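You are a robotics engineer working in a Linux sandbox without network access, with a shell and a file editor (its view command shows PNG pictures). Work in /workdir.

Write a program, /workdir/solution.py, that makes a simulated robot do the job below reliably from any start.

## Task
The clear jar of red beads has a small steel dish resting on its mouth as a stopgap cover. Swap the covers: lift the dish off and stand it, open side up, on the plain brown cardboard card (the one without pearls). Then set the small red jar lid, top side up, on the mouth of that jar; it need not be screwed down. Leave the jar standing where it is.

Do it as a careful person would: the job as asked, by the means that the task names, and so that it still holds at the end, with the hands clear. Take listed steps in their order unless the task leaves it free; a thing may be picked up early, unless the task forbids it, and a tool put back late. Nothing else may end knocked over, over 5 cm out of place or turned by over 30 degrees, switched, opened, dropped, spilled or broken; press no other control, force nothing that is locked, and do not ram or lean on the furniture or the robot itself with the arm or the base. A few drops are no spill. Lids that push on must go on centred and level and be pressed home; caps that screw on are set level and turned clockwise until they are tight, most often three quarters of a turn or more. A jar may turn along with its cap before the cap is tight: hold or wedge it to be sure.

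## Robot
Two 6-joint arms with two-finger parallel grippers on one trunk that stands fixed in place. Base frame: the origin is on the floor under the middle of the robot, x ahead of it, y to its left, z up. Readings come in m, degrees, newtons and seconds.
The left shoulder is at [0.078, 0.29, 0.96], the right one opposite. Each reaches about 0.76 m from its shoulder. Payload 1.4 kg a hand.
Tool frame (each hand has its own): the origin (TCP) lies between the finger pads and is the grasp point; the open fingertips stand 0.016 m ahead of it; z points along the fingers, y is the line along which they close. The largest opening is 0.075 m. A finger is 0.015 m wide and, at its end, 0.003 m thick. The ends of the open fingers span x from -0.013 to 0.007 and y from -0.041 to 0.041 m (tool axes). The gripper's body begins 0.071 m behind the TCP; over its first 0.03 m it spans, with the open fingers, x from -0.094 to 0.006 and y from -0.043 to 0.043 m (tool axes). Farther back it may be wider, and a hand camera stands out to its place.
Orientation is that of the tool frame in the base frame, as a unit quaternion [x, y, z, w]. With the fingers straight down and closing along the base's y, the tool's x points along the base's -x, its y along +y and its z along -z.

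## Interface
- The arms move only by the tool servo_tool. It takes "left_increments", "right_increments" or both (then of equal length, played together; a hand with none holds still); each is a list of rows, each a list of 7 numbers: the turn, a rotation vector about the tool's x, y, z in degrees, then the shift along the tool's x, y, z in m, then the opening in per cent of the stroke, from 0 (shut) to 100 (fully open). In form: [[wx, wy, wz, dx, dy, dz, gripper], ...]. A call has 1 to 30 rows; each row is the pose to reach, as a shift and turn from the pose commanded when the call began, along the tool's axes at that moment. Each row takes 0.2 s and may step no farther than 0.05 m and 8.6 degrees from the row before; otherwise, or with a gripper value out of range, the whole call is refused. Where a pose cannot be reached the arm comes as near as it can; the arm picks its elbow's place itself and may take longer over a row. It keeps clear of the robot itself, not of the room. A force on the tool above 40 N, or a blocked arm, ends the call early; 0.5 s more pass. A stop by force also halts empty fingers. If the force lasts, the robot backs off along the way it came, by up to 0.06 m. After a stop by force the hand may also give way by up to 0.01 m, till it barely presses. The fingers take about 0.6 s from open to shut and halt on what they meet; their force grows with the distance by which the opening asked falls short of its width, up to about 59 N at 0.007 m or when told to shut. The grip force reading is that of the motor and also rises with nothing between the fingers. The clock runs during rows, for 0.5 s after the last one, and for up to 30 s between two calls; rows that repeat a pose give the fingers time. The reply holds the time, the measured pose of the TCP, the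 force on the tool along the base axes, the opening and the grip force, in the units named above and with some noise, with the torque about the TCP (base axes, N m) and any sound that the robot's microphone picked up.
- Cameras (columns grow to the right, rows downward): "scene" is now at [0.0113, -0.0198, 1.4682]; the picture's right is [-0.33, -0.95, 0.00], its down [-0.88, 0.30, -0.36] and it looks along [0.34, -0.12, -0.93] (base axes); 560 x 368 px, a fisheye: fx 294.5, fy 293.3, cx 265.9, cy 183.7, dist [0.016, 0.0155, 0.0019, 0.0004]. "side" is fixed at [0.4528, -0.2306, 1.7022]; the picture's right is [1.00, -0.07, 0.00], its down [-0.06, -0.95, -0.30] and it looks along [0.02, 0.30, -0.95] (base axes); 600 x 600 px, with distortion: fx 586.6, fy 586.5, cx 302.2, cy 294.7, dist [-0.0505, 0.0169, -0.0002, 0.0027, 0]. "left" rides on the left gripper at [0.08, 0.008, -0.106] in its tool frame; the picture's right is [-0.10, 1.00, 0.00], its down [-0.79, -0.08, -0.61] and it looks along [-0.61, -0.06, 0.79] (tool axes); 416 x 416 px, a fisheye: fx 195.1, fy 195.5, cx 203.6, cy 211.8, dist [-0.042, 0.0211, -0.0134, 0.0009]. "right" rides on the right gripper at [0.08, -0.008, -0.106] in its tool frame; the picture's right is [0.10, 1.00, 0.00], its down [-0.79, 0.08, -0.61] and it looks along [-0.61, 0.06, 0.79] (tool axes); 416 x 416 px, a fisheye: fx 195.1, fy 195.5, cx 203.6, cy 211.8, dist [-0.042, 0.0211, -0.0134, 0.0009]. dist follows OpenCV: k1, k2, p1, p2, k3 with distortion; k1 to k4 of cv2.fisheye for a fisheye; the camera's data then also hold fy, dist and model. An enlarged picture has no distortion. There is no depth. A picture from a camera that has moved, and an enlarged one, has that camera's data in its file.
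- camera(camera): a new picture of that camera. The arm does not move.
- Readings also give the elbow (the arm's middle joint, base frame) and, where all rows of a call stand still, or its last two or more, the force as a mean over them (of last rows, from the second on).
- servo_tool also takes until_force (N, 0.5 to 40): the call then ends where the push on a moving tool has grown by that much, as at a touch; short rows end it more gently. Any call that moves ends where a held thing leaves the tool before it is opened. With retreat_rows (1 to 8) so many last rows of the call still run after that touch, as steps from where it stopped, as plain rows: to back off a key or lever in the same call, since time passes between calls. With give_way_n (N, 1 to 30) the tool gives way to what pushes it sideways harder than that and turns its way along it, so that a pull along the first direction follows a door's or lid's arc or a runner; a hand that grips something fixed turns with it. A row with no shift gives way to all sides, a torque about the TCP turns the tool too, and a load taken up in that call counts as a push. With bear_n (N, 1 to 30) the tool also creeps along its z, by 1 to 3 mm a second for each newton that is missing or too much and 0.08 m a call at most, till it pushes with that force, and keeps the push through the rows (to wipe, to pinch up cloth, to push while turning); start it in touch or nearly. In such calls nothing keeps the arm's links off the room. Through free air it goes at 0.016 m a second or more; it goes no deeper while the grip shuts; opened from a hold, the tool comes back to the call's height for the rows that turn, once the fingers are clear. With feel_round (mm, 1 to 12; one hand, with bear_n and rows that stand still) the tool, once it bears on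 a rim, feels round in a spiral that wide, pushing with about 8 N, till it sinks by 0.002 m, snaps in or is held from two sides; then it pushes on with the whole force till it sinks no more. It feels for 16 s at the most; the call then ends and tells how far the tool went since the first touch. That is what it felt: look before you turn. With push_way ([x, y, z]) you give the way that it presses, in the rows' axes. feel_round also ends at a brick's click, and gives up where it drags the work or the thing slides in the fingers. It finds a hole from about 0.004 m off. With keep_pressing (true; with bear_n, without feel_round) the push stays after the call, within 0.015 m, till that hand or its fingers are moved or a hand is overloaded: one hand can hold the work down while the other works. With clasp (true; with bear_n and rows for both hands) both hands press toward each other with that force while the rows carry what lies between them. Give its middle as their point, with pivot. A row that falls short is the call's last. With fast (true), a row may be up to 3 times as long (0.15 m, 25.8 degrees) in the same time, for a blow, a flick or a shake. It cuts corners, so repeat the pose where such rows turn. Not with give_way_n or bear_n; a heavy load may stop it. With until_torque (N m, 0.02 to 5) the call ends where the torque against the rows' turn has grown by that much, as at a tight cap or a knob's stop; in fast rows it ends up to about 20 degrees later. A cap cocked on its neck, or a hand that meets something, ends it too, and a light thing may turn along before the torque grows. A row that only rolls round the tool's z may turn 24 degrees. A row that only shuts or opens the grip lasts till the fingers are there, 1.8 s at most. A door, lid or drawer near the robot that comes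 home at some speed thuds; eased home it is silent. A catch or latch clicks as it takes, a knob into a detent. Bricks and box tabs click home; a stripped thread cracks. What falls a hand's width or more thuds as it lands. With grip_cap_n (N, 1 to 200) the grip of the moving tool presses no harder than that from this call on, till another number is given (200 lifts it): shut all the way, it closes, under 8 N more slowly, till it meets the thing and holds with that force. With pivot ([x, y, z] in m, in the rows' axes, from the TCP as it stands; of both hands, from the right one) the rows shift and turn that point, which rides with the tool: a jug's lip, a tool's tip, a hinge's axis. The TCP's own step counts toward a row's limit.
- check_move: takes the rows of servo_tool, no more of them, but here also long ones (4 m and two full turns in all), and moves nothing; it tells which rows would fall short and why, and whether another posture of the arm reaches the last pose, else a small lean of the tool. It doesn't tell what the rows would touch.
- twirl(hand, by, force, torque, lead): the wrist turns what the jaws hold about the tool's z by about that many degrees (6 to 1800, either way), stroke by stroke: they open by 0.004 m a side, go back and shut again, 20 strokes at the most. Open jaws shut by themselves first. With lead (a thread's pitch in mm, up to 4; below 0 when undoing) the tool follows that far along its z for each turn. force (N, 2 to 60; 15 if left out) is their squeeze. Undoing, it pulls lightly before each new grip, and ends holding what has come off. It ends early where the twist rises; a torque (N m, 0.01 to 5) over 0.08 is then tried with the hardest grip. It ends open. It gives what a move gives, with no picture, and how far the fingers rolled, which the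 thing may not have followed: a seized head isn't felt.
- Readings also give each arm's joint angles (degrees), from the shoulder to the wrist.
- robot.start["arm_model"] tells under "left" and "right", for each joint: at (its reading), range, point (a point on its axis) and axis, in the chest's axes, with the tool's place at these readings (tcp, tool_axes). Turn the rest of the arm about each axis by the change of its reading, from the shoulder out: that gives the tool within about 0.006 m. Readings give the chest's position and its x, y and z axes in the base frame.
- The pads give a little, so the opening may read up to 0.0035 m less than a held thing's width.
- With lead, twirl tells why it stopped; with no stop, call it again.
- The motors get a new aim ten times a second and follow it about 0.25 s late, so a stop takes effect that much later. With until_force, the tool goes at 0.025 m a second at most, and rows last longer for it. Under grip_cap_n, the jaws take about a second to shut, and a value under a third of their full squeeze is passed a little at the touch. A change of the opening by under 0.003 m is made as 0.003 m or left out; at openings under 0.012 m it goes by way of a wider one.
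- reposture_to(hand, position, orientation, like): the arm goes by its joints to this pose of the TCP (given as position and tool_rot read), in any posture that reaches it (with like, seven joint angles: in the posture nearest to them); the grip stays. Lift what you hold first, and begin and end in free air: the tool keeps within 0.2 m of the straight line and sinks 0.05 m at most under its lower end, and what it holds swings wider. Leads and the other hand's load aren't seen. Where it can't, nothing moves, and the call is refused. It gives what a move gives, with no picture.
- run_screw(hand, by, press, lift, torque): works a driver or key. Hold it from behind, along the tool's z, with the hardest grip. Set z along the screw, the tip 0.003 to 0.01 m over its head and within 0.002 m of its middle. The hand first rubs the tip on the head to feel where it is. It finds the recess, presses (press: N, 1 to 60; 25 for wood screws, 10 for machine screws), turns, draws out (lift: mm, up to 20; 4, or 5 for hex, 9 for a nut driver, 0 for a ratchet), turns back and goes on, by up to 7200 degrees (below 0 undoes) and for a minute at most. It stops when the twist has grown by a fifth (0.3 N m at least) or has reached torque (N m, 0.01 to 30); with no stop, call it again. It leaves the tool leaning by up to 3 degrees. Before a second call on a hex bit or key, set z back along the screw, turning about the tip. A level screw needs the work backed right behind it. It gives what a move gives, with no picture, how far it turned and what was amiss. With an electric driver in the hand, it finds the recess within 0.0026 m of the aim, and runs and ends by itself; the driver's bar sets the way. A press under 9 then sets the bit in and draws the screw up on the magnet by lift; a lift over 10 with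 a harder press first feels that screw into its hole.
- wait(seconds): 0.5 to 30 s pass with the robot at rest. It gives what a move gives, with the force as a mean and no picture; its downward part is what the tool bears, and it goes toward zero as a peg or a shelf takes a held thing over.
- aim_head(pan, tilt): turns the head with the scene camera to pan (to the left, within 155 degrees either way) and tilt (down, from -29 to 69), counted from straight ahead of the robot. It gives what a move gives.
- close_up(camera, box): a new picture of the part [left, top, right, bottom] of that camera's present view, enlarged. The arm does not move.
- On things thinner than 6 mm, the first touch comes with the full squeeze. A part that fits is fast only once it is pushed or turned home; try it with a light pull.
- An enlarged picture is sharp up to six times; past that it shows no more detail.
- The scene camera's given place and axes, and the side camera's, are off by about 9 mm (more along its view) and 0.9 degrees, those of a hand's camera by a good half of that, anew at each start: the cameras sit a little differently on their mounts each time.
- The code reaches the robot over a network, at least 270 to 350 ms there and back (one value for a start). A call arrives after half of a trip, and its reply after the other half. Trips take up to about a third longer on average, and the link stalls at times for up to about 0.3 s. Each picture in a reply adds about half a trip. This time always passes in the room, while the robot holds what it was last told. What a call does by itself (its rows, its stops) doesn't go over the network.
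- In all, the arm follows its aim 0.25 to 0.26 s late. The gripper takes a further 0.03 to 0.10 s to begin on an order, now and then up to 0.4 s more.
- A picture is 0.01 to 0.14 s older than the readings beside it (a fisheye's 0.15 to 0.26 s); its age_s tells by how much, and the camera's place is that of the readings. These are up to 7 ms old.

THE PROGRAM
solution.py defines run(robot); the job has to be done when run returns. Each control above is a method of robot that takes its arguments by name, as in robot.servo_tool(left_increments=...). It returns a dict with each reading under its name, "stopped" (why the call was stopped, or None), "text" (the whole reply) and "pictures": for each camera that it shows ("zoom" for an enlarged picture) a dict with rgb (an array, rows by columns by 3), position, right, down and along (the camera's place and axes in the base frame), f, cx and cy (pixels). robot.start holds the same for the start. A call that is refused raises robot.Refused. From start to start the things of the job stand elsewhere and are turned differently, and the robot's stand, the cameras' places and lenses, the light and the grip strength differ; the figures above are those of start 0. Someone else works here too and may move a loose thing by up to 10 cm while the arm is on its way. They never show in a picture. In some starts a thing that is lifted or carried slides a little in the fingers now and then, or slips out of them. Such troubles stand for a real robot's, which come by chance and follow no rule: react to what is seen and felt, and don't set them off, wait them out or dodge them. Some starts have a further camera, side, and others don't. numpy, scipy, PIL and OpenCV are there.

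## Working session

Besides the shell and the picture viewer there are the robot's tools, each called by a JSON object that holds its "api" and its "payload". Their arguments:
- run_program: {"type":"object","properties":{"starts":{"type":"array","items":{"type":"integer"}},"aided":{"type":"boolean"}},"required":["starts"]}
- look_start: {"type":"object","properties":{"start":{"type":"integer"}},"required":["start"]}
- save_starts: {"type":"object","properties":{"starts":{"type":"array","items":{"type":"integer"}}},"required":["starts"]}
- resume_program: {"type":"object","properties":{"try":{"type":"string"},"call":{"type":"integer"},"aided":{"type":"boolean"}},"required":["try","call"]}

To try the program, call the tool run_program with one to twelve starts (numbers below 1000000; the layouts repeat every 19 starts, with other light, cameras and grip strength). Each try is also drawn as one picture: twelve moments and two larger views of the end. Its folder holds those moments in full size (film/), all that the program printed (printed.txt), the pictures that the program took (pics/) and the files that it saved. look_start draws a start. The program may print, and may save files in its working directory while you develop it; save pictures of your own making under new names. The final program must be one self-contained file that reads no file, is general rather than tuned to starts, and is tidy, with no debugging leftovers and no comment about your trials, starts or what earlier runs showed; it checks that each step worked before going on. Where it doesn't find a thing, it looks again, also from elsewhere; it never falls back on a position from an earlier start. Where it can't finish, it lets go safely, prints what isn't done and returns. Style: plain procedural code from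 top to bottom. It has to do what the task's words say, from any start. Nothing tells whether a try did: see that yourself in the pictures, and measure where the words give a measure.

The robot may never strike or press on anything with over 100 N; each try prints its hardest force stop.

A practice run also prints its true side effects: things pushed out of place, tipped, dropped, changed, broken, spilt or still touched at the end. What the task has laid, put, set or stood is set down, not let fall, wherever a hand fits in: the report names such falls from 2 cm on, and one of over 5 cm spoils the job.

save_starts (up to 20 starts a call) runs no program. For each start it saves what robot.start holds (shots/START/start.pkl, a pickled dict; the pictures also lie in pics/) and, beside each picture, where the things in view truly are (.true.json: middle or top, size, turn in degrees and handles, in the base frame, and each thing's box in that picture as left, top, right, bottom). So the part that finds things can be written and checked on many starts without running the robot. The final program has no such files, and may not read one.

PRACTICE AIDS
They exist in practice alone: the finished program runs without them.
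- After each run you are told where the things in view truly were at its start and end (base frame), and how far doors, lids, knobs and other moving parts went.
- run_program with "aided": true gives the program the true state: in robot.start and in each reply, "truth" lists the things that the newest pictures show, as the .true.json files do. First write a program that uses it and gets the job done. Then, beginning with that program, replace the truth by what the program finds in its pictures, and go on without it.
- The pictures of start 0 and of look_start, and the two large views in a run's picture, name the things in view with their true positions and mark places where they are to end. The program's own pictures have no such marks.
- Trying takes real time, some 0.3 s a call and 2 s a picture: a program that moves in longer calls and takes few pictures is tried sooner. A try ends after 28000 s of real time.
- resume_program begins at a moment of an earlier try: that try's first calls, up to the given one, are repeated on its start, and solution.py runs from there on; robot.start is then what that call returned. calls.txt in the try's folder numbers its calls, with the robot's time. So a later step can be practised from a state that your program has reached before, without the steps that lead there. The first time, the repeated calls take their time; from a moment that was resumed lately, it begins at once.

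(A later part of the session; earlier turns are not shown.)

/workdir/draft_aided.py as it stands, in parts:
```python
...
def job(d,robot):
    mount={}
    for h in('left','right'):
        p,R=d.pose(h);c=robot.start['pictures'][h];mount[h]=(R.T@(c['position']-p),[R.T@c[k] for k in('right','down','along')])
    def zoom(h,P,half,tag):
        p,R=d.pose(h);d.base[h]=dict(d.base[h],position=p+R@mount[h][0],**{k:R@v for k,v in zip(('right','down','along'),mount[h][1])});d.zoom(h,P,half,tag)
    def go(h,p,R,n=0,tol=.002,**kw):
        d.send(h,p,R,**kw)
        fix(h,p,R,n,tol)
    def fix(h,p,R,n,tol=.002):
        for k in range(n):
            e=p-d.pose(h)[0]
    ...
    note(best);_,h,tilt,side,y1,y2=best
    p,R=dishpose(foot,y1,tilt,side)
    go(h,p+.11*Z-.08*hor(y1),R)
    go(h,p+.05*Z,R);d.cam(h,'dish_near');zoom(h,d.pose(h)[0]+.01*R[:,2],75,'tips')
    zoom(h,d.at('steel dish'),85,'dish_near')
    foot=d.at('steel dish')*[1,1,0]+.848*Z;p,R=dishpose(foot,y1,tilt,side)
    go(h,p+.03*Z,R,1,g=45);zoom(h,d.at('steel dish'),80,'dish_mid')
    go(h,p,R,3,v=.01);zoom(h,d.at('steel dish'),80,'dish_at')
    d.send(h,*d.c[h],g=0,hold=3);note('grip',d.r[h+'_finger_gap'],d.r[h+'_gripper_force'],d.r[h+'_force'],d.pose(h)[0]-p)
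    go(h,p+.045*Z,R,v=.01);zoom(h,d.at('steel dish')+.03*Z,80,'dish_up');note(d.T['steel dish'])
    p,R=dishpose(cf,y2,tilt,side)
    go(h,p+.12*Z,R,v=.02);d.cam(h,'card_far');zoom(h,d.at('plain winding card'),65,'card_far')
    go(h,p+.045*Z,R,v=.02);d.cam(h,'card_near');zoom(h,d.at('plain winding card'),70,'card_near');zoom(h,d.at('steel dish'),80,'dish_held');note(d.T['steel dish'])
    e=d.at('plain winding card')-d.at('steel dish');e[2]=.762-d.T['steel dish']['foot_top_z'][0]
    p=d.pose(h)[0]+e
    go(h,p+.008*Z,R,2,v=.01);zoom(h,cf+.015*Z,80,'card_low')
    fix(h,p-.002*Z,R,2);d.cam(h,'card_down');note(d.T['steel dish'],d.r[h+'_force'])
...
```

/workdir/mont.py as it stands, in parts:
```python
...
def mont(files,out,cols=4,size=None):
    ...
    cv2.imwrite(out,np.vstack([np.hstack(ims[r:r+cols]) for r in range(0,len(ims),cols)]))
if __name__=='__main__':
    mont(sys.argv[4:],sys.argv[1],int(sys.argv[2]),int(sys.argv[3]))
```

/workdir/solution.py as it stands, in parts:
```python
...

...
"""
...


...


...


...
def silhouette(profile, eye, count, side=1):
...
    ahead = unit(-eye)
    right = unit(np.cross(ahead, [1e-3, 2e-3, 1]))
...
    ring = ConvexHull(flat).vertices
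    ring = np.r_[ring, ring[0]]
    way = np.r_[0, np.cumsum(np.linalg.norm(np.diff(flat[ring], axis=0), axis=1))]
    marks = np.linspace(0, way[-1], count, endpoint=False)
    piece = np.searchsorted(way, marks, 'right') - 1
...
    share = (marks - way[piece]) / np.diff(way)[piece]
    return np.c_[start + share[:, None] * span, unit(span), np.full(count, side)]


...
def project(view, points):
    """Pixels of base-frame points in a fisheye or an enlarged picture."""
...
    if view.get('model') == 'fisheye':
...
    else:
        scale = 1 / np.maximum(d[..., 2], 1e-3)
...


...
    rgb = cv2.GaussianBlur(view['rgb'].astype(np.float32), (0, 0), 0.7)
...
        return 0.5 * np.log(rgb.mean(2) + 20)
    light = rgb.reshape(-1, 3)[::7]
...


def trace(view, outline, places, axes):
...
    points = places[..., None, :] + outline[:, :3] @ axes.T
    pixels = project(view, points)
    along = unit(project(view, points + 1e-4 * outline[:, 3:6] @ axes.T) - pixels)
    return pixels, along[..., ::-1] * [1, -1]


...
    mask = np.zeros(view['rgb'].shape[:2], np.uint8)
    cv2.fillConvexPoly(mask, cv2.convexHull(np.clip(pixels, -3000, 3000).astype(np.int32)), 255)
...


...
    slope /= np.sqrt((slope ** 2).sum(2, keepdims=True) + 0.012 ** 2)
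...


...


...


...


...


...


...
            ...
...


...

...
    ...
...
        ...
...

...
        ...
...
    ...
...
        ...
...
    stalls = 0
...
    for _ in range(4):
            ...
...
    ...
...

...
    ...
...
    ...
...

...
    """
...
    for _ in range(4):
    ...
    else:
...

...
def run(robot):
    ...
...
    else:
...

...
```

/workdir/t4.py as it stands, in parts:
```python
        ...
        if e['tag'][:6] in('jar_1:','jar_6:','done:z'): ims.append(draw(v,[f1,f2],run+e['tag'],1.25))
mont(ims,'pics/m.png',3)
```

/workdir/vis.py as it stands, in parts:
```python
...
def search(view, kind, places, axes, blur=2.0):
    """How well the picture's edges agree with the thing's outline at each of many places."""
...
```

```bash
cd /workdir; cp solution.py draft_aided.py; cat > core.py <<'E'
"""Swaps the covers of the bead jar: the steel dish goes on the plain card, the red lid on the jar.

The head camera finds the things. The hand cameras then guide each grasp and each setting down, by
fitting the things' known outlines to enlarged pictures. A pose is a pair (place, axes).
"""
from types import SimpleNamespace

import cv2
import numpy as np
from scipy.spatial import ConvexHull
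from scipy.spatial.transform import Rotation

UP = np.array([0.0, 0.0, 1.0])
LEVEL = np.eye(3)
TABLE = 0.76
MOUTH = TABLE + 0.088
TRAVEL_HEIGHT = 0.96

# Round things as (radius, height) pairs: dish and lid from their foot, the jar's collar from its mouth.
DISH = [(0.027, 0), (0.0355, 0.009), (0.0388, 0.013), (0.0405, 0.018), (0.0448, 0.035)]
LID = [(0.0227, 0), (0.023, 0.0005), (0.023, 0.012), (0.0222, 0.013)]
COLLAR = [(0.02275, -0.0148), (0.02275, -0.013)]
NECK_RADIUS = 0.020
CARD = np.array([0.10, 0.06])
SIZE = {'dish': 0.05, 'lid': 0.026, 'jar': 0.03, 'card': 0.06}
HOOK_TILT = 6

# The hand as balls (x, y, z, radius) in the tool frame: camera, its line of sight, fingers, body.
HAND = np.array([[0.08, 0, -0.106, 0.028], [0.053, 0, -0.065, 0.022], [0.027, 0, -0.025, 0.02],
                 [0, 0.04, 0.005, 0.012], [0, -0.04, 0.005, 0.012], [-0.02, 0.045, -0.035, 0.025],
                 [-0.02, -0.045, -0.035, 0.025], [-0.045, 0, -0.086, 0.055], [-0.044, 0, -0.15, 0.045]])


class Setback(Exception):
    """A step did not work out; the robot has to look again."""


# ---------------------------------------------------------------- geometry

def unit(v):
    return v / (np.linalg.norm(v, axis=-1, keepdims=True) + 1e-12)


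def turn(axis, degrees):
    return Rotation.from_euler(axis, degrees, degrees=True).as_matrix()


def turn_vector(axes):
    return Rotation.from_matrix(axes).as_rotvec(degrees=True)


def upright(axis, yaw):
    """Axes with the given z whose x heads along the yaw."""
    left = unit(np.cross(axis, turn('z', yaw)[:, 0]))
    return np.c_[np.cross(left, axis), left, axis]


def angle_between(a, b):
    return np.degrees(np.arccos(np.clip(a @ b, -1, 1)))


def apart(a, b):
    return np.linalg.norm((a - b)[..., :2], axis=-1)


def compose(pose, local):
    return pose[0] + pose[1] @ local[0], pose[1] @ local[1]


def relative(pose, other):
    """The other pose in the frame of the first."""
    return pose[1].T @ (other[0] - pose[0]), pose[1].T @ other[1]


def raised(pose, height):
    return pose[0] + height * pose[1][:, 2], pose[1]


def grid(centre, half, step):
    marks = np.arange(-half, half + step / 2, step)
    return centre + np.stack(np.meshgrid(marks, marks, [0]), -1).reshape(-1, 3)


# ---------------------------------------------------------------- outlines
# An outline has a row for each edge point: its place and direction in the thing's own frame, and
# the side on which the thing's colour is stronger (1 left, -1 right, 0 not known).

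def line(start, end, count, side=1):
    steps = (np.arange(count)[:, None] + 0.5) / count
    return np.c_[start + steps * (end - start), np.tile([*unit(end - start), side], (count, 1))]


def arc(radius, height, first, last, count, side=1):
    angles = first + (last - first) * (np.arange(count) + 0.5) / count
    cos, sin, one = np.cos(angles), np.sin(angles), np.ones(count)
    return np.c_[radius * cos, radius * sin, height * one, -sin, cos, 0 * one, side * one]


def silhouette(profile, eye, count, side=1):
    """Outline of a round, convex thing as seen from the eye."""
    points = np.vstack([arc(radius, height, 0, 2 * np.pi, 120)[:, :3] for radius, height in profile])
    ahead = unit(-eye)
    right = unit(np.cross(ahead, [1e-3, 2e-3, 1]))
    flat = (points - eye) @ np.c_[right, np.cross(right, ahead)] / ((points - eye) @ ahead)[:, None]
    ring = ConvexHull(flat).vertices
    ring = np.r_[ring, ring[0]]
    way = np.r_[0, np.cumsum(np.linalg.norm(np.diff(flat[ring], axis=0), axis=1))]
    marks = np.linspace(0, way[-1], count, endpoint=False)
    piece = np.searchsorted(way, marks, 'right') - 1
    start, span = points[ring[piece]], np.diff(points[ring], axis=0)[piece]
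    share = (marks - way[piece]) / np.diff(way)[piece]
    return np.c_[start + share[:, None] * span, unit(span), np.full(count, side)]


def outline_of(kind, eye):
    if kind == 'lid':
        return silhouette(LID, eye, 100)
    if kind == 'jar':
        near = np.arctan2(eye[1], eye[0])
        return np.r_[silhouette(COLLAR, eye, 80), arc(NECK_RADIUS, COLLAR[1][1], near - 1.2, near + 1.2, 18, -1),
                     arc(NECK_RADIUS, COLLAR[0][1], near + 1.9, near + 4.4, 18, -1)]
    if kind == 'dish':
        wall = silhouette(DISH, eye, 70, 0)
        if eye[2] < DISH[-1][1]:
            return wall
        return np.r_[arc(*DISH[-1], 0, 2 * np.pi, 70, 0), wall[wall[:, 2] < DISH[-1][1] - 0.002]]
    if kind == 'card':
        corners = np.array([[1, 1, 0], [-1, 1, 0], [-1, -1, 0], [1, -1, 0]]) * [*CARD / 2, 0]
        return np.vstack([line(corners[i], corners[(i + 1) % 4], 14) for i in range(4)])
    finger = np.array([[0.005, 0.0438, -0.004], [0.005, 0.0403, 0.016], [0.005, 0.0375, 0.016],
                       [-0.0054, 0.0375, 0.016], [-0.0152, 0.0375, 0.006]])
    return np.vstack([line(finger[i] * [1, side, 1], finger[i + 1] * [1, side, 1], count, -side)
                      for side in (1, -1) for i, count in enumerate((14, 3, 8, 10))])


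# ---------------------------------------------------------------- pictures

def project(view, points):
    """Pixels of base-frame points in a fisheye or an enlarged picture."""
    d = (points - view['position']) @ np.c_[view['right'], view['down'], view['along']]
    if view.get('model') == 'fisheye':
        off_axis = np.hypot(d[..., 0], d[..., 1]) + 1e-12
        angle = np.minimum(np.arctan2(off_axis, d[..., 2]), 1.5)
        scale = angle * np.polyval([*view['dist'][::-1], 1], angle ** 2) / off_axis
    else:
        scale = 1 / np.maximum(d[..., 2], 1e-3)
    return d[..., :2] * scale[..., None] * [view['f'], view.get('fy', view['f'])] + [view['cx'], view['cy']]


def inside(view, pixels):
    return np.all((pixels > 3) & (pixels < np.array(view['rgb'].shape[1::-1]) - 4), axis=-1)


def sample(image, pixels):
    return cv2.remap(image, pixels.astype(np.float32), None, cv2.INTER_LINEAR, borderMode=cv2.BORDER_REPLICATE)


def tint(view, kind):
    """What sets this kind of thing off from the table: its red, its tan or its brightness."""
    rgb = cv2.GaussianBlur(view['rgb'].astype(np.float32), (0, 0), 0.7)
    if kind in ('dish', 'fingers'):
        return 0.5 * np.log(rgb.mean(2) + 20)
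    light = rgb.reshape(-1, 3)[::7]
    light = light[light[:, 2] >= np.median(light[:, 2])]
    red, green, blue = np.moveaxis(rgb / np.median((light + 1) / (light[:, 1:2] + 1), axis=0), 2, 0)
    if kind == 'card':
        return 1.5 * np.clip((red - blue) / (red + blue + 15), 0, 0.3)
    return np.clip((red - np.maximum(green, blue)) / (red + green + 15), 0, 0.35)


def trace(view, outline, places, axes):
    """Pixels of an outline and their normals, which point to its left, at one or many places."""
    points = places[..., None, :] + outline[:, :3] @ axes.T
    pixels = project(view, points)
    along = unit(project(view, points + 1e-4 * outline[:, 3:6] @ axes.T) - pixels)
    return pixels, along[..., ::-1] * [1, -1]


def hide(view, kind, pose):
    """Notes in the view what part of the picture a thing covers."""
    pixels, _ = trace(view, outline_of(kind, (view['position'] - pose[0]) @ pose[1]), *pose)
    mask = np.zeros(view['rgb'].shape[:2], np.uint8)
    cv2.fillConvexPoly(mask, cv2.convexHull(np.clip(pixels, -3000, 3000).astype(np.int32)), 255)
    view['hidden'] = cv2.dilate(mask, np.ones((9, 9), np.uint8))


def visible(view, pixels):
    if 'hidden' not in view:
        return inside(view, pixels)
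    return inside(view, pixels) & (sample(view['hidden'], pixels) == 0)


def candidates(view, kind, places, turns, blur, count, spacing):
    """The poses, out of many, at which the picture's edges best agree with the thing's outline."""
    slope = np.dstack(np.gradient(cv2.GaussianBlur(tint(view, kind), (0, 0), blur))[::-1]) * blur
    slope /= np.sqrt((slope ** 2).sum(2, keepdims=True) + 0.012 ** 2)
    scores = np.zeros((len(turns), len(places)))
    for row, axes in zip(scores, turns):
        for first in range(0, len(places), 2000):
            some = places[first:first + 2000]
            outline = outline_of(kind, (view['position'] - some.mean(0)) @ axes)[::2]
            pixels, normals = trace(view, outline, some, axes)
            edge = sample(slope, pixels)
            across = (edge * normals).sum(-1)
            agree = np.where(across * outline[:, 6] < 0, -across ** 2, 2 * across ** 2 - (edge ** 2).sum(-1))
            row[first:first + 2000] = (np.maximum(agree, -0.2) * visible(view, pixels)).mean(1)
    poses = []
    while len(poses) < count and scores.size and scores.max() > 0.05:
        row, column = np.unravel_index(np.argmax(scores), scores.shape)
        poses.append((places[column], turns[row]))
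        scores[:, np.linalg.norm(places - places[column], axis=1) < spacing] = 0
    return poses


def nearest_edges(strength, offsets, reach):
    """For each rung of samples across an outline, the offset and the strength of its best edge."""
    middle = strength[:, 1:-1]
    peaks = middle * (middle >= strength[:, :-2]) * (middle > strength[:, 2:])
    best = np.argmax(peaks * np.exp(-(offsets[1:-1] / reach) ** 2), axis=1)
    rows = np.arange(len(strength))
    before, peak, after = (strength[rows, best + i] for i in range(3))
    between = np.clip((after - before) / np.maximum(2 * peak - before - after, 1e-9), -1, 1)
    return offsets[best + 1] + 0.25 * between, peaks[rows, best]


def refine(view, kind, pose, lean):
    """Draws the outline onto the nearest edges. Gives the pose and the share of it that is seen."""
    colour = tint(view, kind)
    rgb = cv2.GaussianBlur(np.sqrt(view['rgb'].astype(np.float32) / 255), (0, 0), 0.7)
    grain = np.median(np.linalg.norm(np.gradient(rgb, axis=1), axis=2)) / 2
    prior = np.diag(np.r_[50, 50, 50, 1 / np.radians([lean, lean, 30 if kind == 'card' else lean])])
    place, axes = pose
    for reach in (9, 7, 5, 4, 3, 2.5, 2, 2):
        outline = outline_of(kind, (view['position'] - place) @ axes)
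        pixels, normals = trace(view, outline, place, axes)
        offsets = np.arange(-reach - 1, reach + 1.1, 0.5)
        rungs = pixels[:, None] + offsets[:, None] * normals[:, None]
        if reach > 3:
            strength = np.gradient(sample(colour, rungs), 0.5, axis=1)
            strength = np.where(outline[:, 6:] == 0, np.abs(strength), strength * outline[:, 6:])
        else:
            strength = np.linalg.norm(np.gradient(sample(rgb, rungs), 0.5, axis=1), axis=2) / 2
        miss, peak = nearest_edges(strength, offsets, reach)
        shown = visible(view, pixels[None])[0]
        trust = shown * np.clip(peak / 0.015, 0, 1) / (0.6 * reach)
        levers = outline[:, :3] @ axes.T
        shifts = np.stack([((project(view, place + levers + 1e-5 * way) - pixels) * normals).sum(1) * 1e5
                           for way in LEVEL], 1)
        effect = np.c_[shifts, np.cross(levers, shifts)]
        drift = np.r_[place - pose[0], np.radians(turn_vector(axes @ pose[1].T))]
        change = np.zeros(6)
        for _ in range(4):
            weight = trust / (1 + ((miss - effect @ change) / (0.3 * reach)) ** 2)
            change = np.linalg.lstsq(np.r_[effect * weight[:, None], prior],
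                                     np.r_[miss * weight, -prior @ drift], rcond=None)[0]
        place, axes = place + change[:3], Rotation.from_rotvec(change[3:]).as_matrix() @ axes
    edges, along = pixels + miss[:, None] * normals, normals[:, ::-1] * [1, -1]
    ends = sample(rgb, np.stack([edges - 1.5 * along, edges + 1.5 * along]))
    clean = peak > np.maximum(2 * grain, 2 * np.linalg.norm(ends[1] - ends[0], axis=1) / 6)
    seen = shown & clean & (np.abs(miss - effect @ change) < 1.2)
    return (place, axes), seen.sum() / max(shown.sum(), 0.4 * len(outline))


def colour_fits(view, kind, pose):
    """Whether the lid's face is red, the card's tan and the jar's collar red for the most part."""
    rings = {'lid': [(0.015, 0.013), (0.008, 0.006)], 'card': [(0.025, 0)], 'jar': [(0.0215, -0.0135)]}
    if kind not in rings:
        return True
    points = np.vstack([arc(radius, height, 0, 2 * np.pi, 24)[:, :3] for radius, height in rings[kind]])
    pixels = project(view, pose[0] + points @ pose[1].T)[None]
    values = sample(tint(view, kind), pixels)[visible(view, pixels)]
    return len(values) == 0 or np.percentile(values, 65) > 0.12


def fit(view, kind, guess, reach, lean=6, turns=None):
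    """The thing's pose within reach of a guess, and the share of its outline that is seen."""
    sight = guess[0] - view['position']
    right = unit(np.cross(sight, view['down']))
    scale = np.linalg.norm(project(view, guess[0] + 0.001 * right) - project(view, guess[0])) / 0.001
    step = max(3 / scale, reach / 16)
    layers = int(reach / (0.03 * np.linalg.norm(sight)))
    places = np.vstack([grid(UP * reach * i / max(layers, 1), reach, step) for i in range(-layers, layers + 1)])
    places = guess[0] + places @ np.array([right, unit(np.cross(sight, right)), unit(sight)])
    best = guess, 0
    for start in candidates(view, kind, places, turns or [guess[1]], max(1.5, 0.55 * step * scale), 3, 0.008):
        pose, share = refine(view, kind, start, lean)
        if share > best[1] and colour_fits(view, kind, pose):
            best = pose, share
        if best[1] > 0.75:
            break
    return best


def enlarge(robot, name, camera, centre, radius):
    """An enlarged picture of the ball round the centre."""
    sight = centre - camera['position']
    right = unit(np.cross(sight, camera['down']))
    ring = arc(radius, 0, 0, 2 * np.pi, 24)[:, :2] @ np.array([right, unit(np.cross(sight, right))])
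    pixels = project(camera, centre + ring)
    size = np.array(camera['rgb'].shape[1::-1])
    low, high = np.clip(pixels.min(0), 0, size - 30), np.clip(pixels.max(0), 30, size)
    box = [int(v) for v in (*low, *np.maximum(high, low + 30))]
    return dict(robot.close_up(camera=name, box=box)['pictures']['zoom'])


def hunt(wide, close_view, kind, places):
    """Looks for a thing among many places of a wide picture and checks the best ones from close by."""
    turns = [turn('z', yaw) for yaw in range(0, 180, 10)] if kind == 'card' else [LEVEL]
    pixels = project(wide, places + (0.01 * UP if kind == 'lid' else 0))[None]
    likely = visible(wide, pixels)[0]
    if kind in ('card', 'lid'):
        likely &= cv2.blur(tint(wide, kind), (5, 5))[tuple(np.clip(pixels[0, :, ::-1], 0, np.array(wide['rgb'].shape[:2]) - 1).astype(int).T)] > 0.1
    best = None, 0.55
    for start in candidates(wide, kind, places[likely], turns, 1.6, 4, 0.04):
        pose, share = fit(close_view(start[0], SIZE[kind] + 0.035), kind, start, 0.015, lean=3)
        if share > best[1]:
            best = pose, share
        if best[1] > 0.75:
            break
    return best[0]


def survey(robot, kind, heights):
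    """Finds a thing with the head camera, looking round if need be. It stands at one of the heights."""
    for pan, tilt in ((3, 58), (-25, 52), (30, 60)):
        robot.aim_head(pan=pan, tilt=tilt)
        camera = robot.camera(camera='scene')['pictures']['scene']
        wide = enlarge(robot, 'scene', camera, camera['position'] + camera['along'], 0.46)
        places = np.vstack([grid(np.array([0.55, 0, height]), 0.55, 0.004) for height in heights])
        pose = hunt(wide, lambda centre, radius: enlarge(robot, 'scene', camera, centre, radius), kind,
                    places[(places[:, 0] > 0.15) & (places[:, 0] < 0.9)])
        if pose is not None:
            height = min(heights, key=lambda h: abs(h - pose[0][2]))
            sight = pose[0] - camera['position']
            place = pose[0] + sight * (height - pose[0][2]) / sight[2]
            return place, upright(UP, np.degrees(np.arctan2(pose[1][1, 0], pose[1][0, 0])))
    raise Setback(f'the {kind} is not to be seen')


# ---------------------------------------------------------------- moving an arm

def read(arm, reply):
    arm.pose = np.array(reply[arm.name + '_position']), Rotation.from_quat(reply[arm.name + '_tool_rot']).as_matrix()
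    arm.gap = reply[arm.name + '_finger_gap']


def new_arm(robot, name):
    side = 1 if name == 'left' else -1
    arm = SimpleNamespace(robot=robot, name=name, side=side, base=np.array([0.06, 0.3 * side, 0.96]), opening=100,
                          camera=robot.start['pictures'][name], camera_error=np.zeros(3), load=None, grip=None)
    read(arm, robot.start)
    arm.aim = arm.pose
    camera = arm.camera
    arm.mount = relative(arm.pose, (camera['position'], np.c_[camera['right'], camera['down'], camera['along']]))
    return arm


def move(arm, pose, opening=None, pace=0.03, hold=0, **options):
    """Commands a straight move to the pose, at `pace` metres a row."""
    shift, twist = relative(arm.aim, pose)
    twist = turn_vector(twist)
    if opening is not None:
        arm.opening = opening
    count = int(np.clip(np.ceil(max(np.linalg.norm(shift) / pace, np.linalg.norm(twist) / 7)), 1, 30 - hold))
    rows = [[*(twist * min(i / count, 1)), *(shift * min(i / count, 1)), arm.opening] for i in range(1, count + hold + 1)]
    reply = arm.robot.servo_tool(**{arm.name + '_increments': rows}, **options)
    read(arm, reply)
    arm.aim = arm.pose if reply['stopped'] else pose
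    if arm.load and arm.gap < {'dish': 0.0005, 'lid': 0.03}[arm.load]:
        lost, arm.load = arm.load, None
        raise Setback(f'the {lost} slipped out of the fingers')
    if reply['stopped']:
        raise Setback(f'the {arm.name} arm stopped: {reply["stopped"]}')


def steer(arm, shift, axes=None, **options):
    """Corrects the tool by a measured shift, and towards new axes, allowing for the joints' friction."""
    sideways = unit(np.cross(UP, arm.pose[0] - arm.base))
    stale_lead = 0.4 * sideways * (sideways @ (arm.aim[0] - arm.pose[0]))
    aim_axes = arm.aim[1] if axes is None else axes @ arm.pose[1].T @ arm.aim[1]
    move(arm, (arm.aim[0] + shift - stale_lead, aim_axes), **{'pace': 0.006, **options})


def rise(arm, height, **options):
    move(arm, (arm.pose[0] + height * UP, arm.aim[1]), **{'pace': 0.012, **options})


def travel(arm, pose, height=TRAVEL_HEIGHT, pace=0.03):
    """Goes up to the height, across and down to the pose."""
    if arm.pose[0][2] < height - 0.02:
        rise(arm, height - arm.pose[0][2], pace=pace)
    move(arm, (np.r_[pose[0][:2], max(height, pose[0][2])], pose[1]), pace=pace)
    if pose[0][2] < height:
        move(arm, pose, pace=pace)


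def park(arm):
    if arm.opening < 100:
        rise(arm, 0.04)
        move(arm, arm.aim, opening=100)
    travel(arm, (np.array([0.22, 0.42 * arm.side, 1.03]), turn('z', 30 * arm.side) @ hand_axes(10)))


# ---------------------------------------------------------------- looking with a hand

def look(arm, centre, radius):
    place, axes = compose(arm.pose, (arm.mount[0] - arm.camera_error, arm.mount[1]))
    camera = dict(arm.camera, position=place, right=axes[:, 0], down=axes[:, 1], along=axes[:, 2])
    view = enlarge(arm.robot, arm.name, camera, centre, radius)
    view['position'] = view['position'] - arm.pose[1] @ arm.camera_error
    return view


def calibrate(arm):
    """Finds how far the hand camera sits off its given place, from the tips of the open fingers."""
    pose, share = fit(look(arm, raised(arm.pose, 0.01)[0], 0.062), 'fingers', arm.pose, 0.02, lean=0.5)
    if share < 0.6:
        raise Setback(f'the {arm.name} camera does not show the fingertips')
    arm.camera_error = arm.camera_error + relative(arm.pose, pose)[0]


def sight(arm, kind, guess, reach):
    """The pose of a thing that should be within reach of the guess, or None."""
    view = look(arm, guess[0] + (0.02 * UP if kind == 'dish' else 0), SIZE[kind] + reach + 0.005)
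    if arm.load:
        hide(view, arm.load, load_pose(arm))
    pose, share = fit(view, kind, guess, reach)
    return pose if share > 0.5 else None


def load_pose(arm):
    return compose(arm.pose, arm.grip)


def check_load(arm, view=None):
    """Measures anew how the load sits in the fingers. Gives whether it was seen."""
    guess = load_pose(arm)
    if view is None:
        view = look(arm, raised(guess, SIZE[arm.load] / 3)[0], SIZE[arm.load] + 0.018)
    pose, share = fit(view, arm.load, guess, 0.003)
    if share < 0.65:
        turns = [guess[1] @ turn('xy', [x, y]) for x in (-6, 0, 6) for y in range(-24, 25, 6)]
        pose, share = max((pose, share), fit(view, arm.load, guess, 0.014, turns=turns), key=lambda found: found[1])
    if share > 0.5:
        arm.grip = relative(arm.pose, pose)
    return share > 0.5


def find_target(arm, kind, guess):
    """Finds the card or the jar with the loaded hand's camera, also if it has been moved."""
    pose = sight(arm, kind, guess, 0.04)
    if pose is None:
        wide = dict(arm.robot.camera(camera=arm.name)['pictures'][arm.name])
        wide['position'] = wide['position'] - arm.pose[1] @ arm.camera_error
        places = np.vstack([grid(guess[0] + height * UP, 0.14, 0.003) for height in (-0.015, 0, 0.015)])
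        pose = hunt(wide, lambda centre, radius: look(arm, centre, radius), kind, places)
    if pose is None:
        pose = survey(arm.robot, kind, [TABLE if kind == 'card' else MOUTH])
    return pose


# ---------------------------------------------------------------- choosing a way to hold

def hand_axes(tilt, lean=0):
    """The fingers point down, tilted forward and leaned sideways by so many degrees."""
    return turn('x', lean) @ turn('y', -tilt) @ np.diag([-1.0, 1, -1])


def dish_grip(tilt, side):
    """The dish's pose in the tool frame when its wall is pinched on the left (1) or right (-1)."""
    axes = hand_axes(tilt, -14 * side)
    return relative((np.array([0, 0.0425 * side, 0.026]) - 0.008 * axes[:, 2], axes), (np.zeros(3), LEVEL))


def lid_grip(tilt):
    """The lid's pose in the tool frame when it is held across its ribbed side."""
    axes = hand_axes(tilt)
    return relative((0.011 * UP - 0.009 * axes[:, 2], axes), (np.zeros(3), LEVEL))


def tool_pose(grip, pose):
    """Where the tool is when the thing that it holds in this grip has the pose."""
    axes = pose[1] @ grip[1].T
    return pose[0] - axes @ grip[0], axes


def ease(arm, pose):
    """How many degrees the arm's joints keep from their limits at a tool pose; below 0 out of reach."""
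    place, axes = pose
    upper, fore = 0.2637, 0.2523
    wrist = place - axes @ [0.044, 0, 0.166] - arm.base
    outward = unit(wrist * [1, 1, 0])
    sideways = np.cross(UP, outward)
    pitch = np.arctan2(axes[:, 2] @ outward, -axes[2, 2])
    far, high = wrist @ outward - 0.074 * np.sin(pitch) - 0.02, wrist[2] + 0.074 * np.cos(pitch)
    stretch = (far ** 2 + high ** 2 - upper ** 2 - fore ** 2) / (2 * upper * fore)
    if stretch > 1:
        return -15 - 100 * (stretch - 1)
    bend = np.arccos(max(stretch, -1))
    shoulder = np.arctan2(far, high) - np.arctan2(fore * np.sin(bend), upper + fore * np.cos(bend))
    swing = np.arcsin(axes[:, 2] @ sideways)
    roll = angle_between(unit(sideways - np.sin(swing) * axes[:, 2]), axes[:, 1])
    bend, shoulder, nod, swing = np.degrees([bend, shoulder, np.pi - pitch - shoulder - bend, swing])
    return min(bend - 15, 2 * (160 - bend), 2 * (88 - abs(nod)), 2 * (70 - abs(swing)), 118 - roll, 2 * (shoulder + 60))


def clearance(pose, obstacles):
    """Room between the hand and the robot's trunk, the table or things given as (top middle, radius)."""
    balls, radii = pose[0] + HAND[:, :3] @ pose[1].T, HAND[:, 3]
    rooms = [np.maximum(apart(balls, top) - radius, balls[:, 2] - top[2]) - radii for top, radius in obstacles]
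    return min(np.min([balls[:, 0] - radii - 0.12, *rooms]), 4 * (balls[0, 2] - TABLE - 0.025))


def best_yaw(arm, grip, place, obstacles):
    """The best heading at which to take or put a thing in this grip, after its rating; below 0 won't do."""
    heading = np.degrees(np.arctan2(*(place - arm.base)[1::-1]))
    ratings = []
    for change in range(-80, 81, 10):
        pose = tool_pose(grip, (place, turn('z', heading + change)))
        rating = min(40, ease(arm, pose), ease(arm, (pose[0] + 0.06 * UP, pose[1])), 1200 * clearance(pose, obstacles))
        ratings.append((rating - 0.15 * abs(change) * (rating > 0), heading + change))
    return max(ratings)


def hooked(grip):
    """The grip with which a level lid stands for one that hangs lower on the robot's side."""
    return grip[0], grip[1] @ turn('y', HOOK_TILT)


# ---------------------------------------------------------------- handling

def pick(arm, kind, place, grip, yaw):
    """Comes down on a thing under the hand camera's guidance, grips it and lifts it."""
    pose = place, turn('z', yaw)
    travel(arm, tool_pose(grip, raised(pose, 0.06)))
    calibrate(arm)
    pose = sight(arm, kind, pose, 0.04)
    opening = 50 if kind == 'dish' else 100
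    for height in (0.045, 0.025, 0.012, 0.004, 0, 0, 0, 0, 0):
        if pose is None:
            raise Setback(f'the {kind} is not where it was')
        pose = pose[0], upright(pose[1][:, 2], yaw)
        goal = tool_pose(grip, raised(pose, height))
        shift = goal[0] - arm.pose[0]
        if height <= 0.004 and apart(goal[0], arm.pose[0]) < 0.002 and -0.002 < shift[2] - height < 0.003:
            break
        if height < 0.02 and apart(goal[0], arm.pose[0]) > 0.008:
            shift[2] = 0
        steer(arm, shift, goal[1] if height > 0.02 else None, opening=opening)
        pose = sight(arm, kind, pose, 0.01)
    if pose is None or np.linalg.norm(tool_pose(grip, pose)[0] - arm.pose[0]) > 0.006:
        raise Setback(f'the hand does not get to the {kind}')
    move(arm, arm.aim, opening=0, hold=4, grip_cap_n=200 if kind == 'dish' else 30)
    least, most = (0.0005, 0.012) if kind == 'dish' else (0.041, 0.048)
    if not least < arm.gap < most:
        move(arm, arm.aim, opening=opening, hold=2)
        raise Setback(f'the fingers missed the {kind}')
    arm.load, arm.grip = kind, relative(arm.pose, pose)
    rise(arm, 0.05)


def release(arm):
    """Opens the fingers round the load and lifts them clear. Gives the pose in which the load is seen."""
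    kind, pose, arm.load = arm.load, load_pose(arm), None
    move(arm, (arm.aim[0] + 0.006 * UP, arm.aim[1]), opening=45 if kind == 'dish' else 90, hold=3)
    rise(arm, 0.06)
    move(arm, arm.aim, opening=100)
    return sight(arm, kind, (pose[0], upright(UP, 0)), 0.015)


def lower_to_touch(arm):
    """Goes down in small steps until the load rests on something."""
    stalls = 0
    for _ in range(20):
        before = arm.pose[0][2]
        steer(arm, -0.004 * UP)
        stalls = stalls + 1 if before - arm.pose[0][2] < 0.0012 else 0
        if stalls == 2:
            return


def stand_on_card(arm, card, obstacles):
    """Carries the dish over the card, centres it there, sets it down and checks how it stands."""
    for _ in range(4):
        _, yaw = best_yaw(arm, arm.grip, card[0], obstacles)
        hover = tool_pose(arm.grip, (card[0] + 0.09 * UP, turn('z', yaw)))
        travel(arm, hover, max(hover[0][2], arm.aim[0][2]), pace=0.02)
        check_load(arm)
        expected, card = card, find_target(arm, 'card', card)
        if apart(expected[0], card[0]) < 0.035:
            break
    for height in (0.05, 0.025, 0.012, 0.005):
        goal = tool_pose(arm.grip, (raised(card, height)[0], upright(card[1][:, 2], yaw)))
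        level = height > 0.02 and ease(arm, goal) > 5 and clearance(goal, obstacles) > 0
        shift = goal[0] - arm.pose[0] if level else raised(card, height)[0] - load_pose(arm)[0]
        steer(arm, shift, goal[1] if level else None)
        if height > 0.02:
            check_load(arm)
            card = sight(arm, 'card', card, 0.01)
            if card is None:
                raise Setback('the card is not where it was')
    lower_to_touch(arm)
    dish = release(arm)
    if dish is None or apart(dish[0], card[0]) > 0.015 or angle_between(dish[1][:, 2], card[1][:, 2]) > 12:
        raise Setback('the dish does not stand in the middle of the card')


def lid_and_jar(arm, jar):
    """Measures the held lid and the jar in one picture. Gives the jar and the lid's foot in its frame."""
    lid = load_pose(arm)
    low, high = jar[0] - 0.014 * UP, lid[0] + 0.008 * UP
    view = look(arm, (low + high) / 2, np.linalg.norm(high - low) / 2 + 0.027)
    if not check_load(arm, view):
        raise Setback('the lid is not to be seen in the fingers')
    hide(view, 'lid', load_pose(arm))
    jar, share = fit(view, 'jar', jar, 0.006, lean=3)
    if share < 0.5:
        raise Setback('the jar is not where it was')
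    return jar, relative(jar, load_pose(arm))[0]


def hook_lid_on(arm, jar):
    """One try to bring the lid down over the neck. Gives the jar and whether the lid is seated.

    The lid hangs a little lower on the robot's side and is kept short of the jar until that side is
    below the mouth. It then moves forward, so that the neck centres it, and on down to its seat.
    """
    stalls, last_height = 0, 1
    for _ in range(30):
        jar, offset = lid_and_jar(arm, jar)
        height = offset[2]
        stalls = stalls + 1 if height < 0.004 and last_height - height < 0.0006 else 0
        last_height = height
        if height < -0.0055 or (stalls >= 2 and height < -0.004):
            return jar, np.linalg.norm(offset[:2]) < 0.003
        if stalls >= 3 or (height < 0.003 and (offset[0] > 0.002 or abs(offset[1]) > 0.0025)):
            break
        wanted = np.array([-0.002 if height > 0.001 else 0.0, 0, height - np.clip(0.4 * height, 0.003, 0.01)])
        shift = (wanted - offset) * [0.8, 1, 1]
        if 0.003 < height < 0.008 and np.linalg.norm(shift[:2]) > 0.002:
            shift[2] = -0.001
        axes = tool_pose(hooked(arm.grip), jar)[1]
        if height > 0.012:
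            steer(arm, tool_pose(hooked(arm.grip), (jar[0] + jar[1] @ wanted, jar[1]))[0] - arm.pose[0], axes)
        else:
            steer(arm, jar[1] @ shift, pace=0.003)
    return jar, False


def set_on_jar(arm, place, obstacles):
    """Carries the lid over the jar, seats it on the neck, lets go and checks how it sits."""
    for _ in range(4):
        _, yaw = best_yaw(arm, hooked(arm.grip), place, obstacles)
        hover = tool_pose(hooked(arm.grip), (place + 0.05 * UP, turn('z', yaw)))
        travel(arm, hover, hover[0][2], pace=0.02)
        check_load(arm)
        expected, jar = place, find_target(arm, 'jar', (place, LEVEL))
        place = jar[0]
        if apart(expected, place) < 0.035:
            break
    jar = place, upright(jar[1][:, 2], yaw)
    for _ in range(6):
        jar, seated = hook_lid_on(arm, jar)
        if seated:
            break
        rise(arm, 0.04)
    else:
        raise Setback('the lid does not go onto the neck')
    lid = release(arm)
    if lid is None or np.linalg.norm(lid[0] - jar[0]) > 0.015 or angle_between(lid[1][:, 2], jar[1][:, 2]) > 8:
        raise Setback('the lid does not sit level on the jar')


def put_aside(arm, place, obstacles):
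    """Sets the load down on the table."""
    _, yaw = best_yaw(arm, arm.grip, place, obstacles)
    travel(arm, tool_pose(arm.grip, (place + 0.025 * UP, turn('z', yaw))), MOUTH + 0.08, pace=0.015)
    lower_to_touch(arm)
    release(arm)


# ---------------------------------------------------------------- the job

def move_dish(robot, arms):
    dish = survey(robot, 'dish', [MOUTH, TABLE])[0]
    jar = dish if dish[2] > TABLE else survey(robot, 'jar', [MOUTH])[0]
    card = survey(robot, 'card', [TABLE])
    obstacles = [(jar, 0.03)]
    plans = []
    for arm in arms:
        for tilt in range(15, 46, 5):
            for side in (1, -1):
                grip = dish_grip(tilt, side)
                take, yaw = best_yaw(arm, grip, dish, [] if dish is jar else obstacles)
                put, _ = best_yaw(arm, grip, card[0], obstacles)
                plans.append((min(take, put) - 0.4 * abs(tilt - 25) + 0.1 * (take + put), arm, grip, yaw))
    _, arm, grip, yaw = max(plans, key=lambda plan: plan[0])
    arm.fallback = card[0], obstacles
    pick(arm, 'dish', dish, grip, yaw)
    if dish is not jar:
        rise(arm, 0.1)
    stand_on_card(arm, card, obstacles)
    return card[0]


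def move_lid(robot, arms, dish):
    jar = survey(robot, 'jar', [MOUTH])[0]
    lid = survey(robot, 'lid', [TABLE])[0]
    obstacles = [(jar, 0.03), (dish + 0.04 * UP, 0.05)]
    plans = []
    for arm in arms:
        for tilt in range(20, 48, 3):
            grip = lid_grip(tilt)
            take, yaw = best_yaw(arm, grip, lid, obstacles)
            put, _ = best_yaw(arm, hooked(grip), jar, [])
            plans.append((min(take, put) - 0.3 * abs(tilt - 29) + 0.1 * put, arm, grip, yaw))
    _, arm, grip, yaw = max(plans, key=lambda plan: plan[0])
    arm.fallback = lid, obstacles
    pick(arm, 'lid', lid, grip, yaw)
    set_on_jar(arm, jar, [])
    return jar


def clear_hands(arms):
    """Sets down what a hand still holds and takes the hands out of the way."""
    for arm in arms:
        for _ in range(3):
            try:
                if arm.load:
                    put_aside(arm, *arm.fallback)
                park(arm)
                break
            except (Setback, arm.robot.Refused) as trouble:
                print(trouble)


def attempt(robot, arms, step, *known):
    """Tries a step until it works. Gives its result, or None."""
    result = None
    for _ in range(5):
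        try:
            result = step(robot, arms, *known)
        except (Setback, robot.Refused) as trouble:
            print(trouble)
        clear_hands(arms)
        if result is not None:
            break
    return result


def run(robot):
    arms = [new_arm(robot, 'left'), new_arm(robot, 'right')]
    clear_hands(arms)
    dish = attempt(robot, arms, move_dish)
    if dish is None:
        print('Not done: the dish is not on the card, and the lid is not on the jar.')
    elif attempt(robot, arms, move_lid, dish) is None:
        print('Not done: the dish is on the card, but the lid is not on the jar.')
    else:
        print('Done: the dish stands on the card and the lid sits on the jar.')
E
cat > tail.py <<'E'


# ---- development wrapper
import pickle, sys, traceback
np.set_printoptions(precision=1, suppress=True, linewidth=170)
_F = open('notes.txt', 'w'); _LOG = []; _T = {}; _N = [0]
def note(*a): print(_N[0], *a, file=_F, flush=True)
class _Robot:
    def __init__(s, r): s._r = r; s.start = r.start; s.Refused = r.Refused
    def __getattr__(s, n):
        def call(**k):
            r = getattr(s._r, n)(**k); _N[0] += 1
            for t in r.get('truth', []): _T[t['name']] = t
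            if r.get('stopped'): note('STOP', r['text'][:300])
            return r
        return call
_fit, _move, _lj, _run, _survey, _pick, _cand = fit, move, lid_and_jar, run, survey, pick, candidates
_NAME = {'lid': ('jar lid', -.0065), 'jar': ('red bead jar', .044), 'dish': ('steel dish', -.0175), 'card': ('plain winding card', .001)}
def fit(view, kind, guess, reach, **k):
    pose, share = _fit(view, kind, guess, reach, **k)
    who = sys._getframe(1).f_code.co_name + '<' + sys._getframe(2).f_code.co_name
    t = _T.get(_NAME.get(kind, (0,))[0])
    note('fit', len(_LOG), who, kind, 'share %.2f' % share, 'at', pose[0] * 1000, 'moved', (pose[0] - guess[0]) * 1000, 'tilt', np.degrees(pose[1][:2, 2]),
         *(('err', (pose[0] - t['centre'] - _NAME[kind][1] * UP) * 1000, t.get('tilt')) if t else ()))
    _LOG.append(dict(call=_N[0], who=who, view=dict(view), kind=kind, guess=guess, reach=reach, k=k, pose=pose, share=share, truth=t))
    return pose, share
def candidates(view, kind, places, turns, blur, count, spacing):
    out = _cand(view, kind, places, turns, blur, count, spacing)
    if sys._getframe(1).f_code.co_name == 'hunt':
        note('hunt', len(_LOG), kind, [p[0] * 1000 for p in out])
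        _LOG.append(dict(call=_N[0], who='wide', view=dict(view), kind=kind, pose=out[0] if out else None, share=0))
    return out
def move(arm, pose, **k):
    before = arm.pose[0]
    try: _move(arm, pose, **k)
    finally: note('  move', sys._getframe(1).f_code.co_name, arm.name[0], 'at', arm.pose[0] * 1000, 'by', (arm.pose[0] - before) * 1000, 'lead', (arm.aim[0] - arm.pose[0]) * 1000, 'gap %.1f' % (arm.gap * 1000))
def lid_and_jar(arm, jar):
    jar, off = _lj(arm, jar)
    note('OFFSET', off * 1000, 'lid tilt', np.degrees(relative(jar, load_pose(arm))[1][:2, 2]), 'jar', np.degrees(jar[1][:2, 2]), 'grip', arm.grip[0] * 1000)
    return jar, off
def pick(arm, kind, place, grip, yaw):
    note('PICK', kind, arm.name, place * 1000, 'yaw %.0f tilt %.0f' % (yaw, angle_between(grip[1][2], -UP)), 'grip', grip[0] * 1000, 'ease %.0f' % ease(arm, tool_pose(grip, (place, turn('z', yaw)))))
    _pick(arm, kind, place, grip, yaw)
    note('PICKED', arm.grip[0] * 1000)
_print = print
def print(*a, **k):
    if 'file' not in k: note('PRINT', *a); _print(_N[0], *a)
    else: _print(*a, **k)
def run(robot):
    try: _run(_Robot(robot))
    except Exception: print(traceback.format_exc())
    finally: pickle.dump(_LOG, open('fits.pkl', 'wb'))
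E
cat > show.py <<'E'
import sys,pickle,re,glob,numpy as np,cv2
from core import *
from mont import mont
def load(run): return pickle.load(open(glob.glob('runs/'+run)[0]+'/fits.pkl','rb'))
def draw(e,text,S=1):
    v=e['view'];im=cv2.resize(v['rgb'][:,:,::-1],None,fx=S,fy=S,interpolation=cv2.INTER_CUBIC)
    if e['pose'] is not None:
        px,_=trace(v,outline_of(e['kind'],(v['position']-e['pose'][0])@e['pose'][1]),*e['pose'])
        for a in px:
            if np.abs(a).max()<3000: cv2.circle(im,tuple(int(x) for x in ((a+.5)*S-.5)*16),18,(0,255,0) if e['share']>.5 else (255,0,255),-1,cv2.LINE_AA,4)
    cv2.putText(im,text,(3,18),0,.6,(255,255,0),2);return im
if __name__=='__main__':
    ims=[]
    for spec in sys.argv[3:]:
        run,sel=spec.split(':');L=load(run)
        for i,e in enumerate(L):
            if (re.fullmatch(r'[\d,-]+',sel) and any(int(r.split('-')[0])<=i<=int(r.split('-')[-1]) for r in sel.split(','))) or re.search(sel,e['who']+' '+e['kind']):
                ims.append(draw(e,'%s #%d %s %.2f'%(run.split('start')[-1],i,e['kind'],e['share'])))
    mont(ims,'pics/m.png',int(sys.argv[1]),int(sys.argv[2]));print(len(ims))
E
cat core.py tail.py > solution.py; python -c "import core"
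```

```text
(no output)
```

{"api": "run_program", "payload": {"starts": [2,9], "aided": true}}

```text
start 2: the program ran to its end; ended at 135 s after 105 calls; force stops 0; side effects: none; picture: runs/009_start2/film.png
truly, at the start (base frame, m): steel dish middle [0.363, 0.011, 0.865], turned -10.0 degrees; plain winding card middle [0.327, 0.157, 0.761], turned -139.0 degrees; jar lid middle [0.572, -0.148, 0.766], turned -45.0 degrees; red bead jar middle [0.363, 0.011, 0.804], turned -11.0 degrees; teal floss middle [0.276, 0.376, 0.761]; upper front lock middle [0.537, 0.3, 0.831], turned to -0.0 degrees (shut 0.0, open 80.0); front leg section middle [0.552, 0.316, 0.867], slid to -0.0 (shut 0.0, open 0.15); lower front lock middle [0.532, 0.294, 0.805], turned to -0.0 degrees (shut 0.0, open 80.0); front leg foot section middle [0.548, 0.31, 0.846], slid to -0.0 (shut 0.0, open 0.15); front tripod leg middle [0.564, 0.329, 0.919], turned to -0.0 degrees (shut -1.0, open 16.0); teal floss reel middle [0.202, 0.421, 0.786], turned -45.0 degrees; front leg brace middle [0.574, 0.338, 0.846], turned to 0.0 degrees (shut -2.0, open 60.0); tripod middle [0.601, 0.368, 0.951], turned -45.0 degrees; tilt lock knob middle [0.581, 0.371, 1.096], turned to 0.0 degrees (shut 0.0, open 120.0); glass bowl middle [0.619, 0.21, 0.784], turned -45.0 degrees; pan head middle [0.603, 0.37, 1.083], turned to -0.0 degrees (shut 0.0, open 90.0)
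truly, at the end (base frame, m): steel dish middle [0.328, 0.158, 0.779], turned 12.0 degrees; plain winding card middle [0.327, 0.157, 0.761], turned -139.0 degrees; jar lid middle [0.362, 0.01, 0.848], turned -17.0 degrees; red bead jar middle [0.362, 0.01, 0.804], turned -10.0 degrees; teal floss reel middle [0.202, 0.421, 0.786], turned -45.0 degrees; teal floss middle [0.276, 0.376, 0.761]; winder spindle middle [0.184, 0.523, 0.784], turned to 0.0 degrees (shut 0.0, open 360.0); turn counter pointer middle [0.227, 0.56, 0.778], turned to 0.0 degrees (shut 0.0, open 360.0); winder crank middle [0.125, 0.582, 0.781], turned to 0.0 degrees (shut 0.0, open 360.0); gold thread reel middle [0.432, 0.466, 0.786], turned -45.0 degrees; gold thread middle [0.443, 0.464, 0.76]; thimble middle [0.237, 0.647, 0.771], turned -45.0 degrees; front tripod leg middle [0.564, 0.329, 0.919], turned to -0.0 degrees (shut -1.0, open 16.0); tilt lock knob middle [0.581, 0.371, 1.096], turned to 0.0 degrees (shut 0.0, open 120.0); left tripod leg middle [0.586, 0.423, 0.919], turned to -0.0 degrees (shut -1.0, open 16.0); tripod middle [0.601, 0.368, 0.951], turned -45.0 degrees
truly, parts that move: upper front lock turns from 0 (shut) to 80 (open) degrees: -0 at the start, -0 to -0 on the way, -0 at the end; front leg section slides from 0 (shut) to 150 (open) mm: -0 at the start, -0 to -0 on the way, -0 at the end; lower front lock turns from 0 (shut) to 80 (open) degrees: -0 at the start, -0 to -0 on the way, -0 at the end; front leg foot section slides from 0 (shut) to 150 (open) mm: -0 at the start, -0 to -0 on the way, -0 at the end; front tripod leg turns from -1 (shut) to 16 (open) degrees: -0 at the start, -0 to -0 on the way, -0 at the end; front leg brace turns from -2 (shut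) to 60 (open) degrees: 0 at the start, 0 to 0 on the way, 0 at the end; tilt lock knob turns from 0 (shut) to 120 (open) degrees: 0 at the start, 0 to 0 on the way, 0 at the end; pan head turns from 0 (shut) to 90 (open) degrees: -0 at the start, -0 to -0 on the way, -0 at the end
105 Done: the dish stands on the card and the lid sits on the jar.

start 9: the program ran to its end; ended at 135 s after 108 calls; force stops 0; side effects: none; picture: runs/009_start9/film.png
truly, at the start (base frame, m): steel dish middle [0.486, 0.075, 0.865], turned -153.0 degrees; plain winding card middle [0.354, 0.137, 0.761], turned 64.0 degrees; jar lid middle [0.596, -0.054, 0.766], turned -45.0 degrees; red bead jar middle [0.486, 0.075, 0.804], turned -153.0 degrees; teal floss middle [0.311, 0.411, 0.761]; upper front lock middle [0.573, 0.335, 0.831], turned to -0.0 degrees (shut 0.0, open 80.0); lower front lock middle [0.567, 0.329, 0.805], turned to -0.0 degrees (shut 0.0, open 80.0); front leg section middle [0.587, 0.352, 0.867], slid to -0.0 (shut 0.0, open 0.15); front leg foot section middle [0.583, 0.346, 0.846], slid to -0.0 (shut 0.0, open 0.15); teal floss reel middle [0.237, 0.456, 0.786], turned -45.0 degrees; front tripod leg middle [0.6, 0.365, 0.919], turned to -0.0 degrees (shut -1.0, open 16.0); front leg brace middle [0.609, 0.374, 0.846], turned to 0.0 degrees (shut -2.0, open 60.0); glass bowl middle [0.655, 0.246, 0.784], turned -45.0 degrees; tripod middle [0.636, 0.403, 0.951], turned -45.0 degrees; tilt lock knob middle [0.616, 0.407, 1.096], turned to 0.0 degrees (shut 0.0, open 120.0); tassel floss middle [0.667, 0.106, 0.763]
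truly, at the end (base frame, m): steel dish middle [0.353, 0.136, 0.779], turned -157.0 degrees; plain winding card middle [0.354, 0.137, 0.761], turned 64.0 degrees; jar lid middle [0.486, 0.075, 0.848], turned -28.0 degrees; red bead jar middle [0.486, 0.075, 0.804], turned -153.0 degrees; teal floss reel middle [0.237, 0.456, 0.786], turned -45.0 degrees; winder spindle middle [0.219, 0.559, 0.784], turned to 0.0 degrees (shut 0.0, open 360.0); teal floss middle [0.311, 0.411, 0.761]; turn counter pointer middle [0.262, 0.595, 0.778], turned to 0.0 degrees (shut 0.0, open 360.0); winder crank middle [0.16, 0.618, 0.781], turned to 0.0 degrees (shut 0.0, open 360.0); gold thread reel middle [0.468, 0.502, 0.786], turned -45.0 degrees; thimble middle [0.272, 0.682, 0.771], turned -45.0 degrees; gold thread middle [0.479, 0.499, 0.76]; front tripod leg middle [0.6, 0.365, 0.919], turned to -0.0 degrees (shut -1.0, open 16.0); tilt lock knob middle [0.616, 0.407, 1.096], turned to 0.0 degrees (shut 0.0, open 120.0); front leg section middle [0.587, 0.352, 0.867], slid to -0.0 (shut 0.0, open 0.15); front leg foot section middle [0.583, 0.346, 0.846], slid to -0.0 (shut 0.0, open 0.15)
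truly, parts that move: upper front lock turns from 0 (shut) to 80 (open) degrees: -0 at the start, -0 to -0 on the way, -0 at the end; lower front lock turns from 0 (shut) to 80 (open) degrees: -0 at the start, -0 to -0 on the way, -0 at the end; front leg section slides from 0 (shut) to 150 (open) mm: -0 at the start, -0 to -0 on the way, -0 at the end; front leg foot section slides from 0 (shut) to 150 (open) mm: -0 at the start, -0 to -0 on the way, -0 at the end; front tripod leg turns from -1 (shut) to 16 (open) degrees: -0 at the start, -0 to -0 on the way, -0 at the end; front leg brace turns from -2 (shut) to 60 (open) degrees: 0 at the start, 0 to 0 on the way, 0 at the end; tilt lock knob turns from 0 (shut) to 120 (open) degrees: 0 at the start, 0 to 0 on the way, 0 at the end; winder spindle turns from 0 (shut) to 360 (open) degrees: 0 at the start, 0 to 0 on the way, 0 at the end
108 Done: the dish stands on the card and the lid sits on the jar.
```

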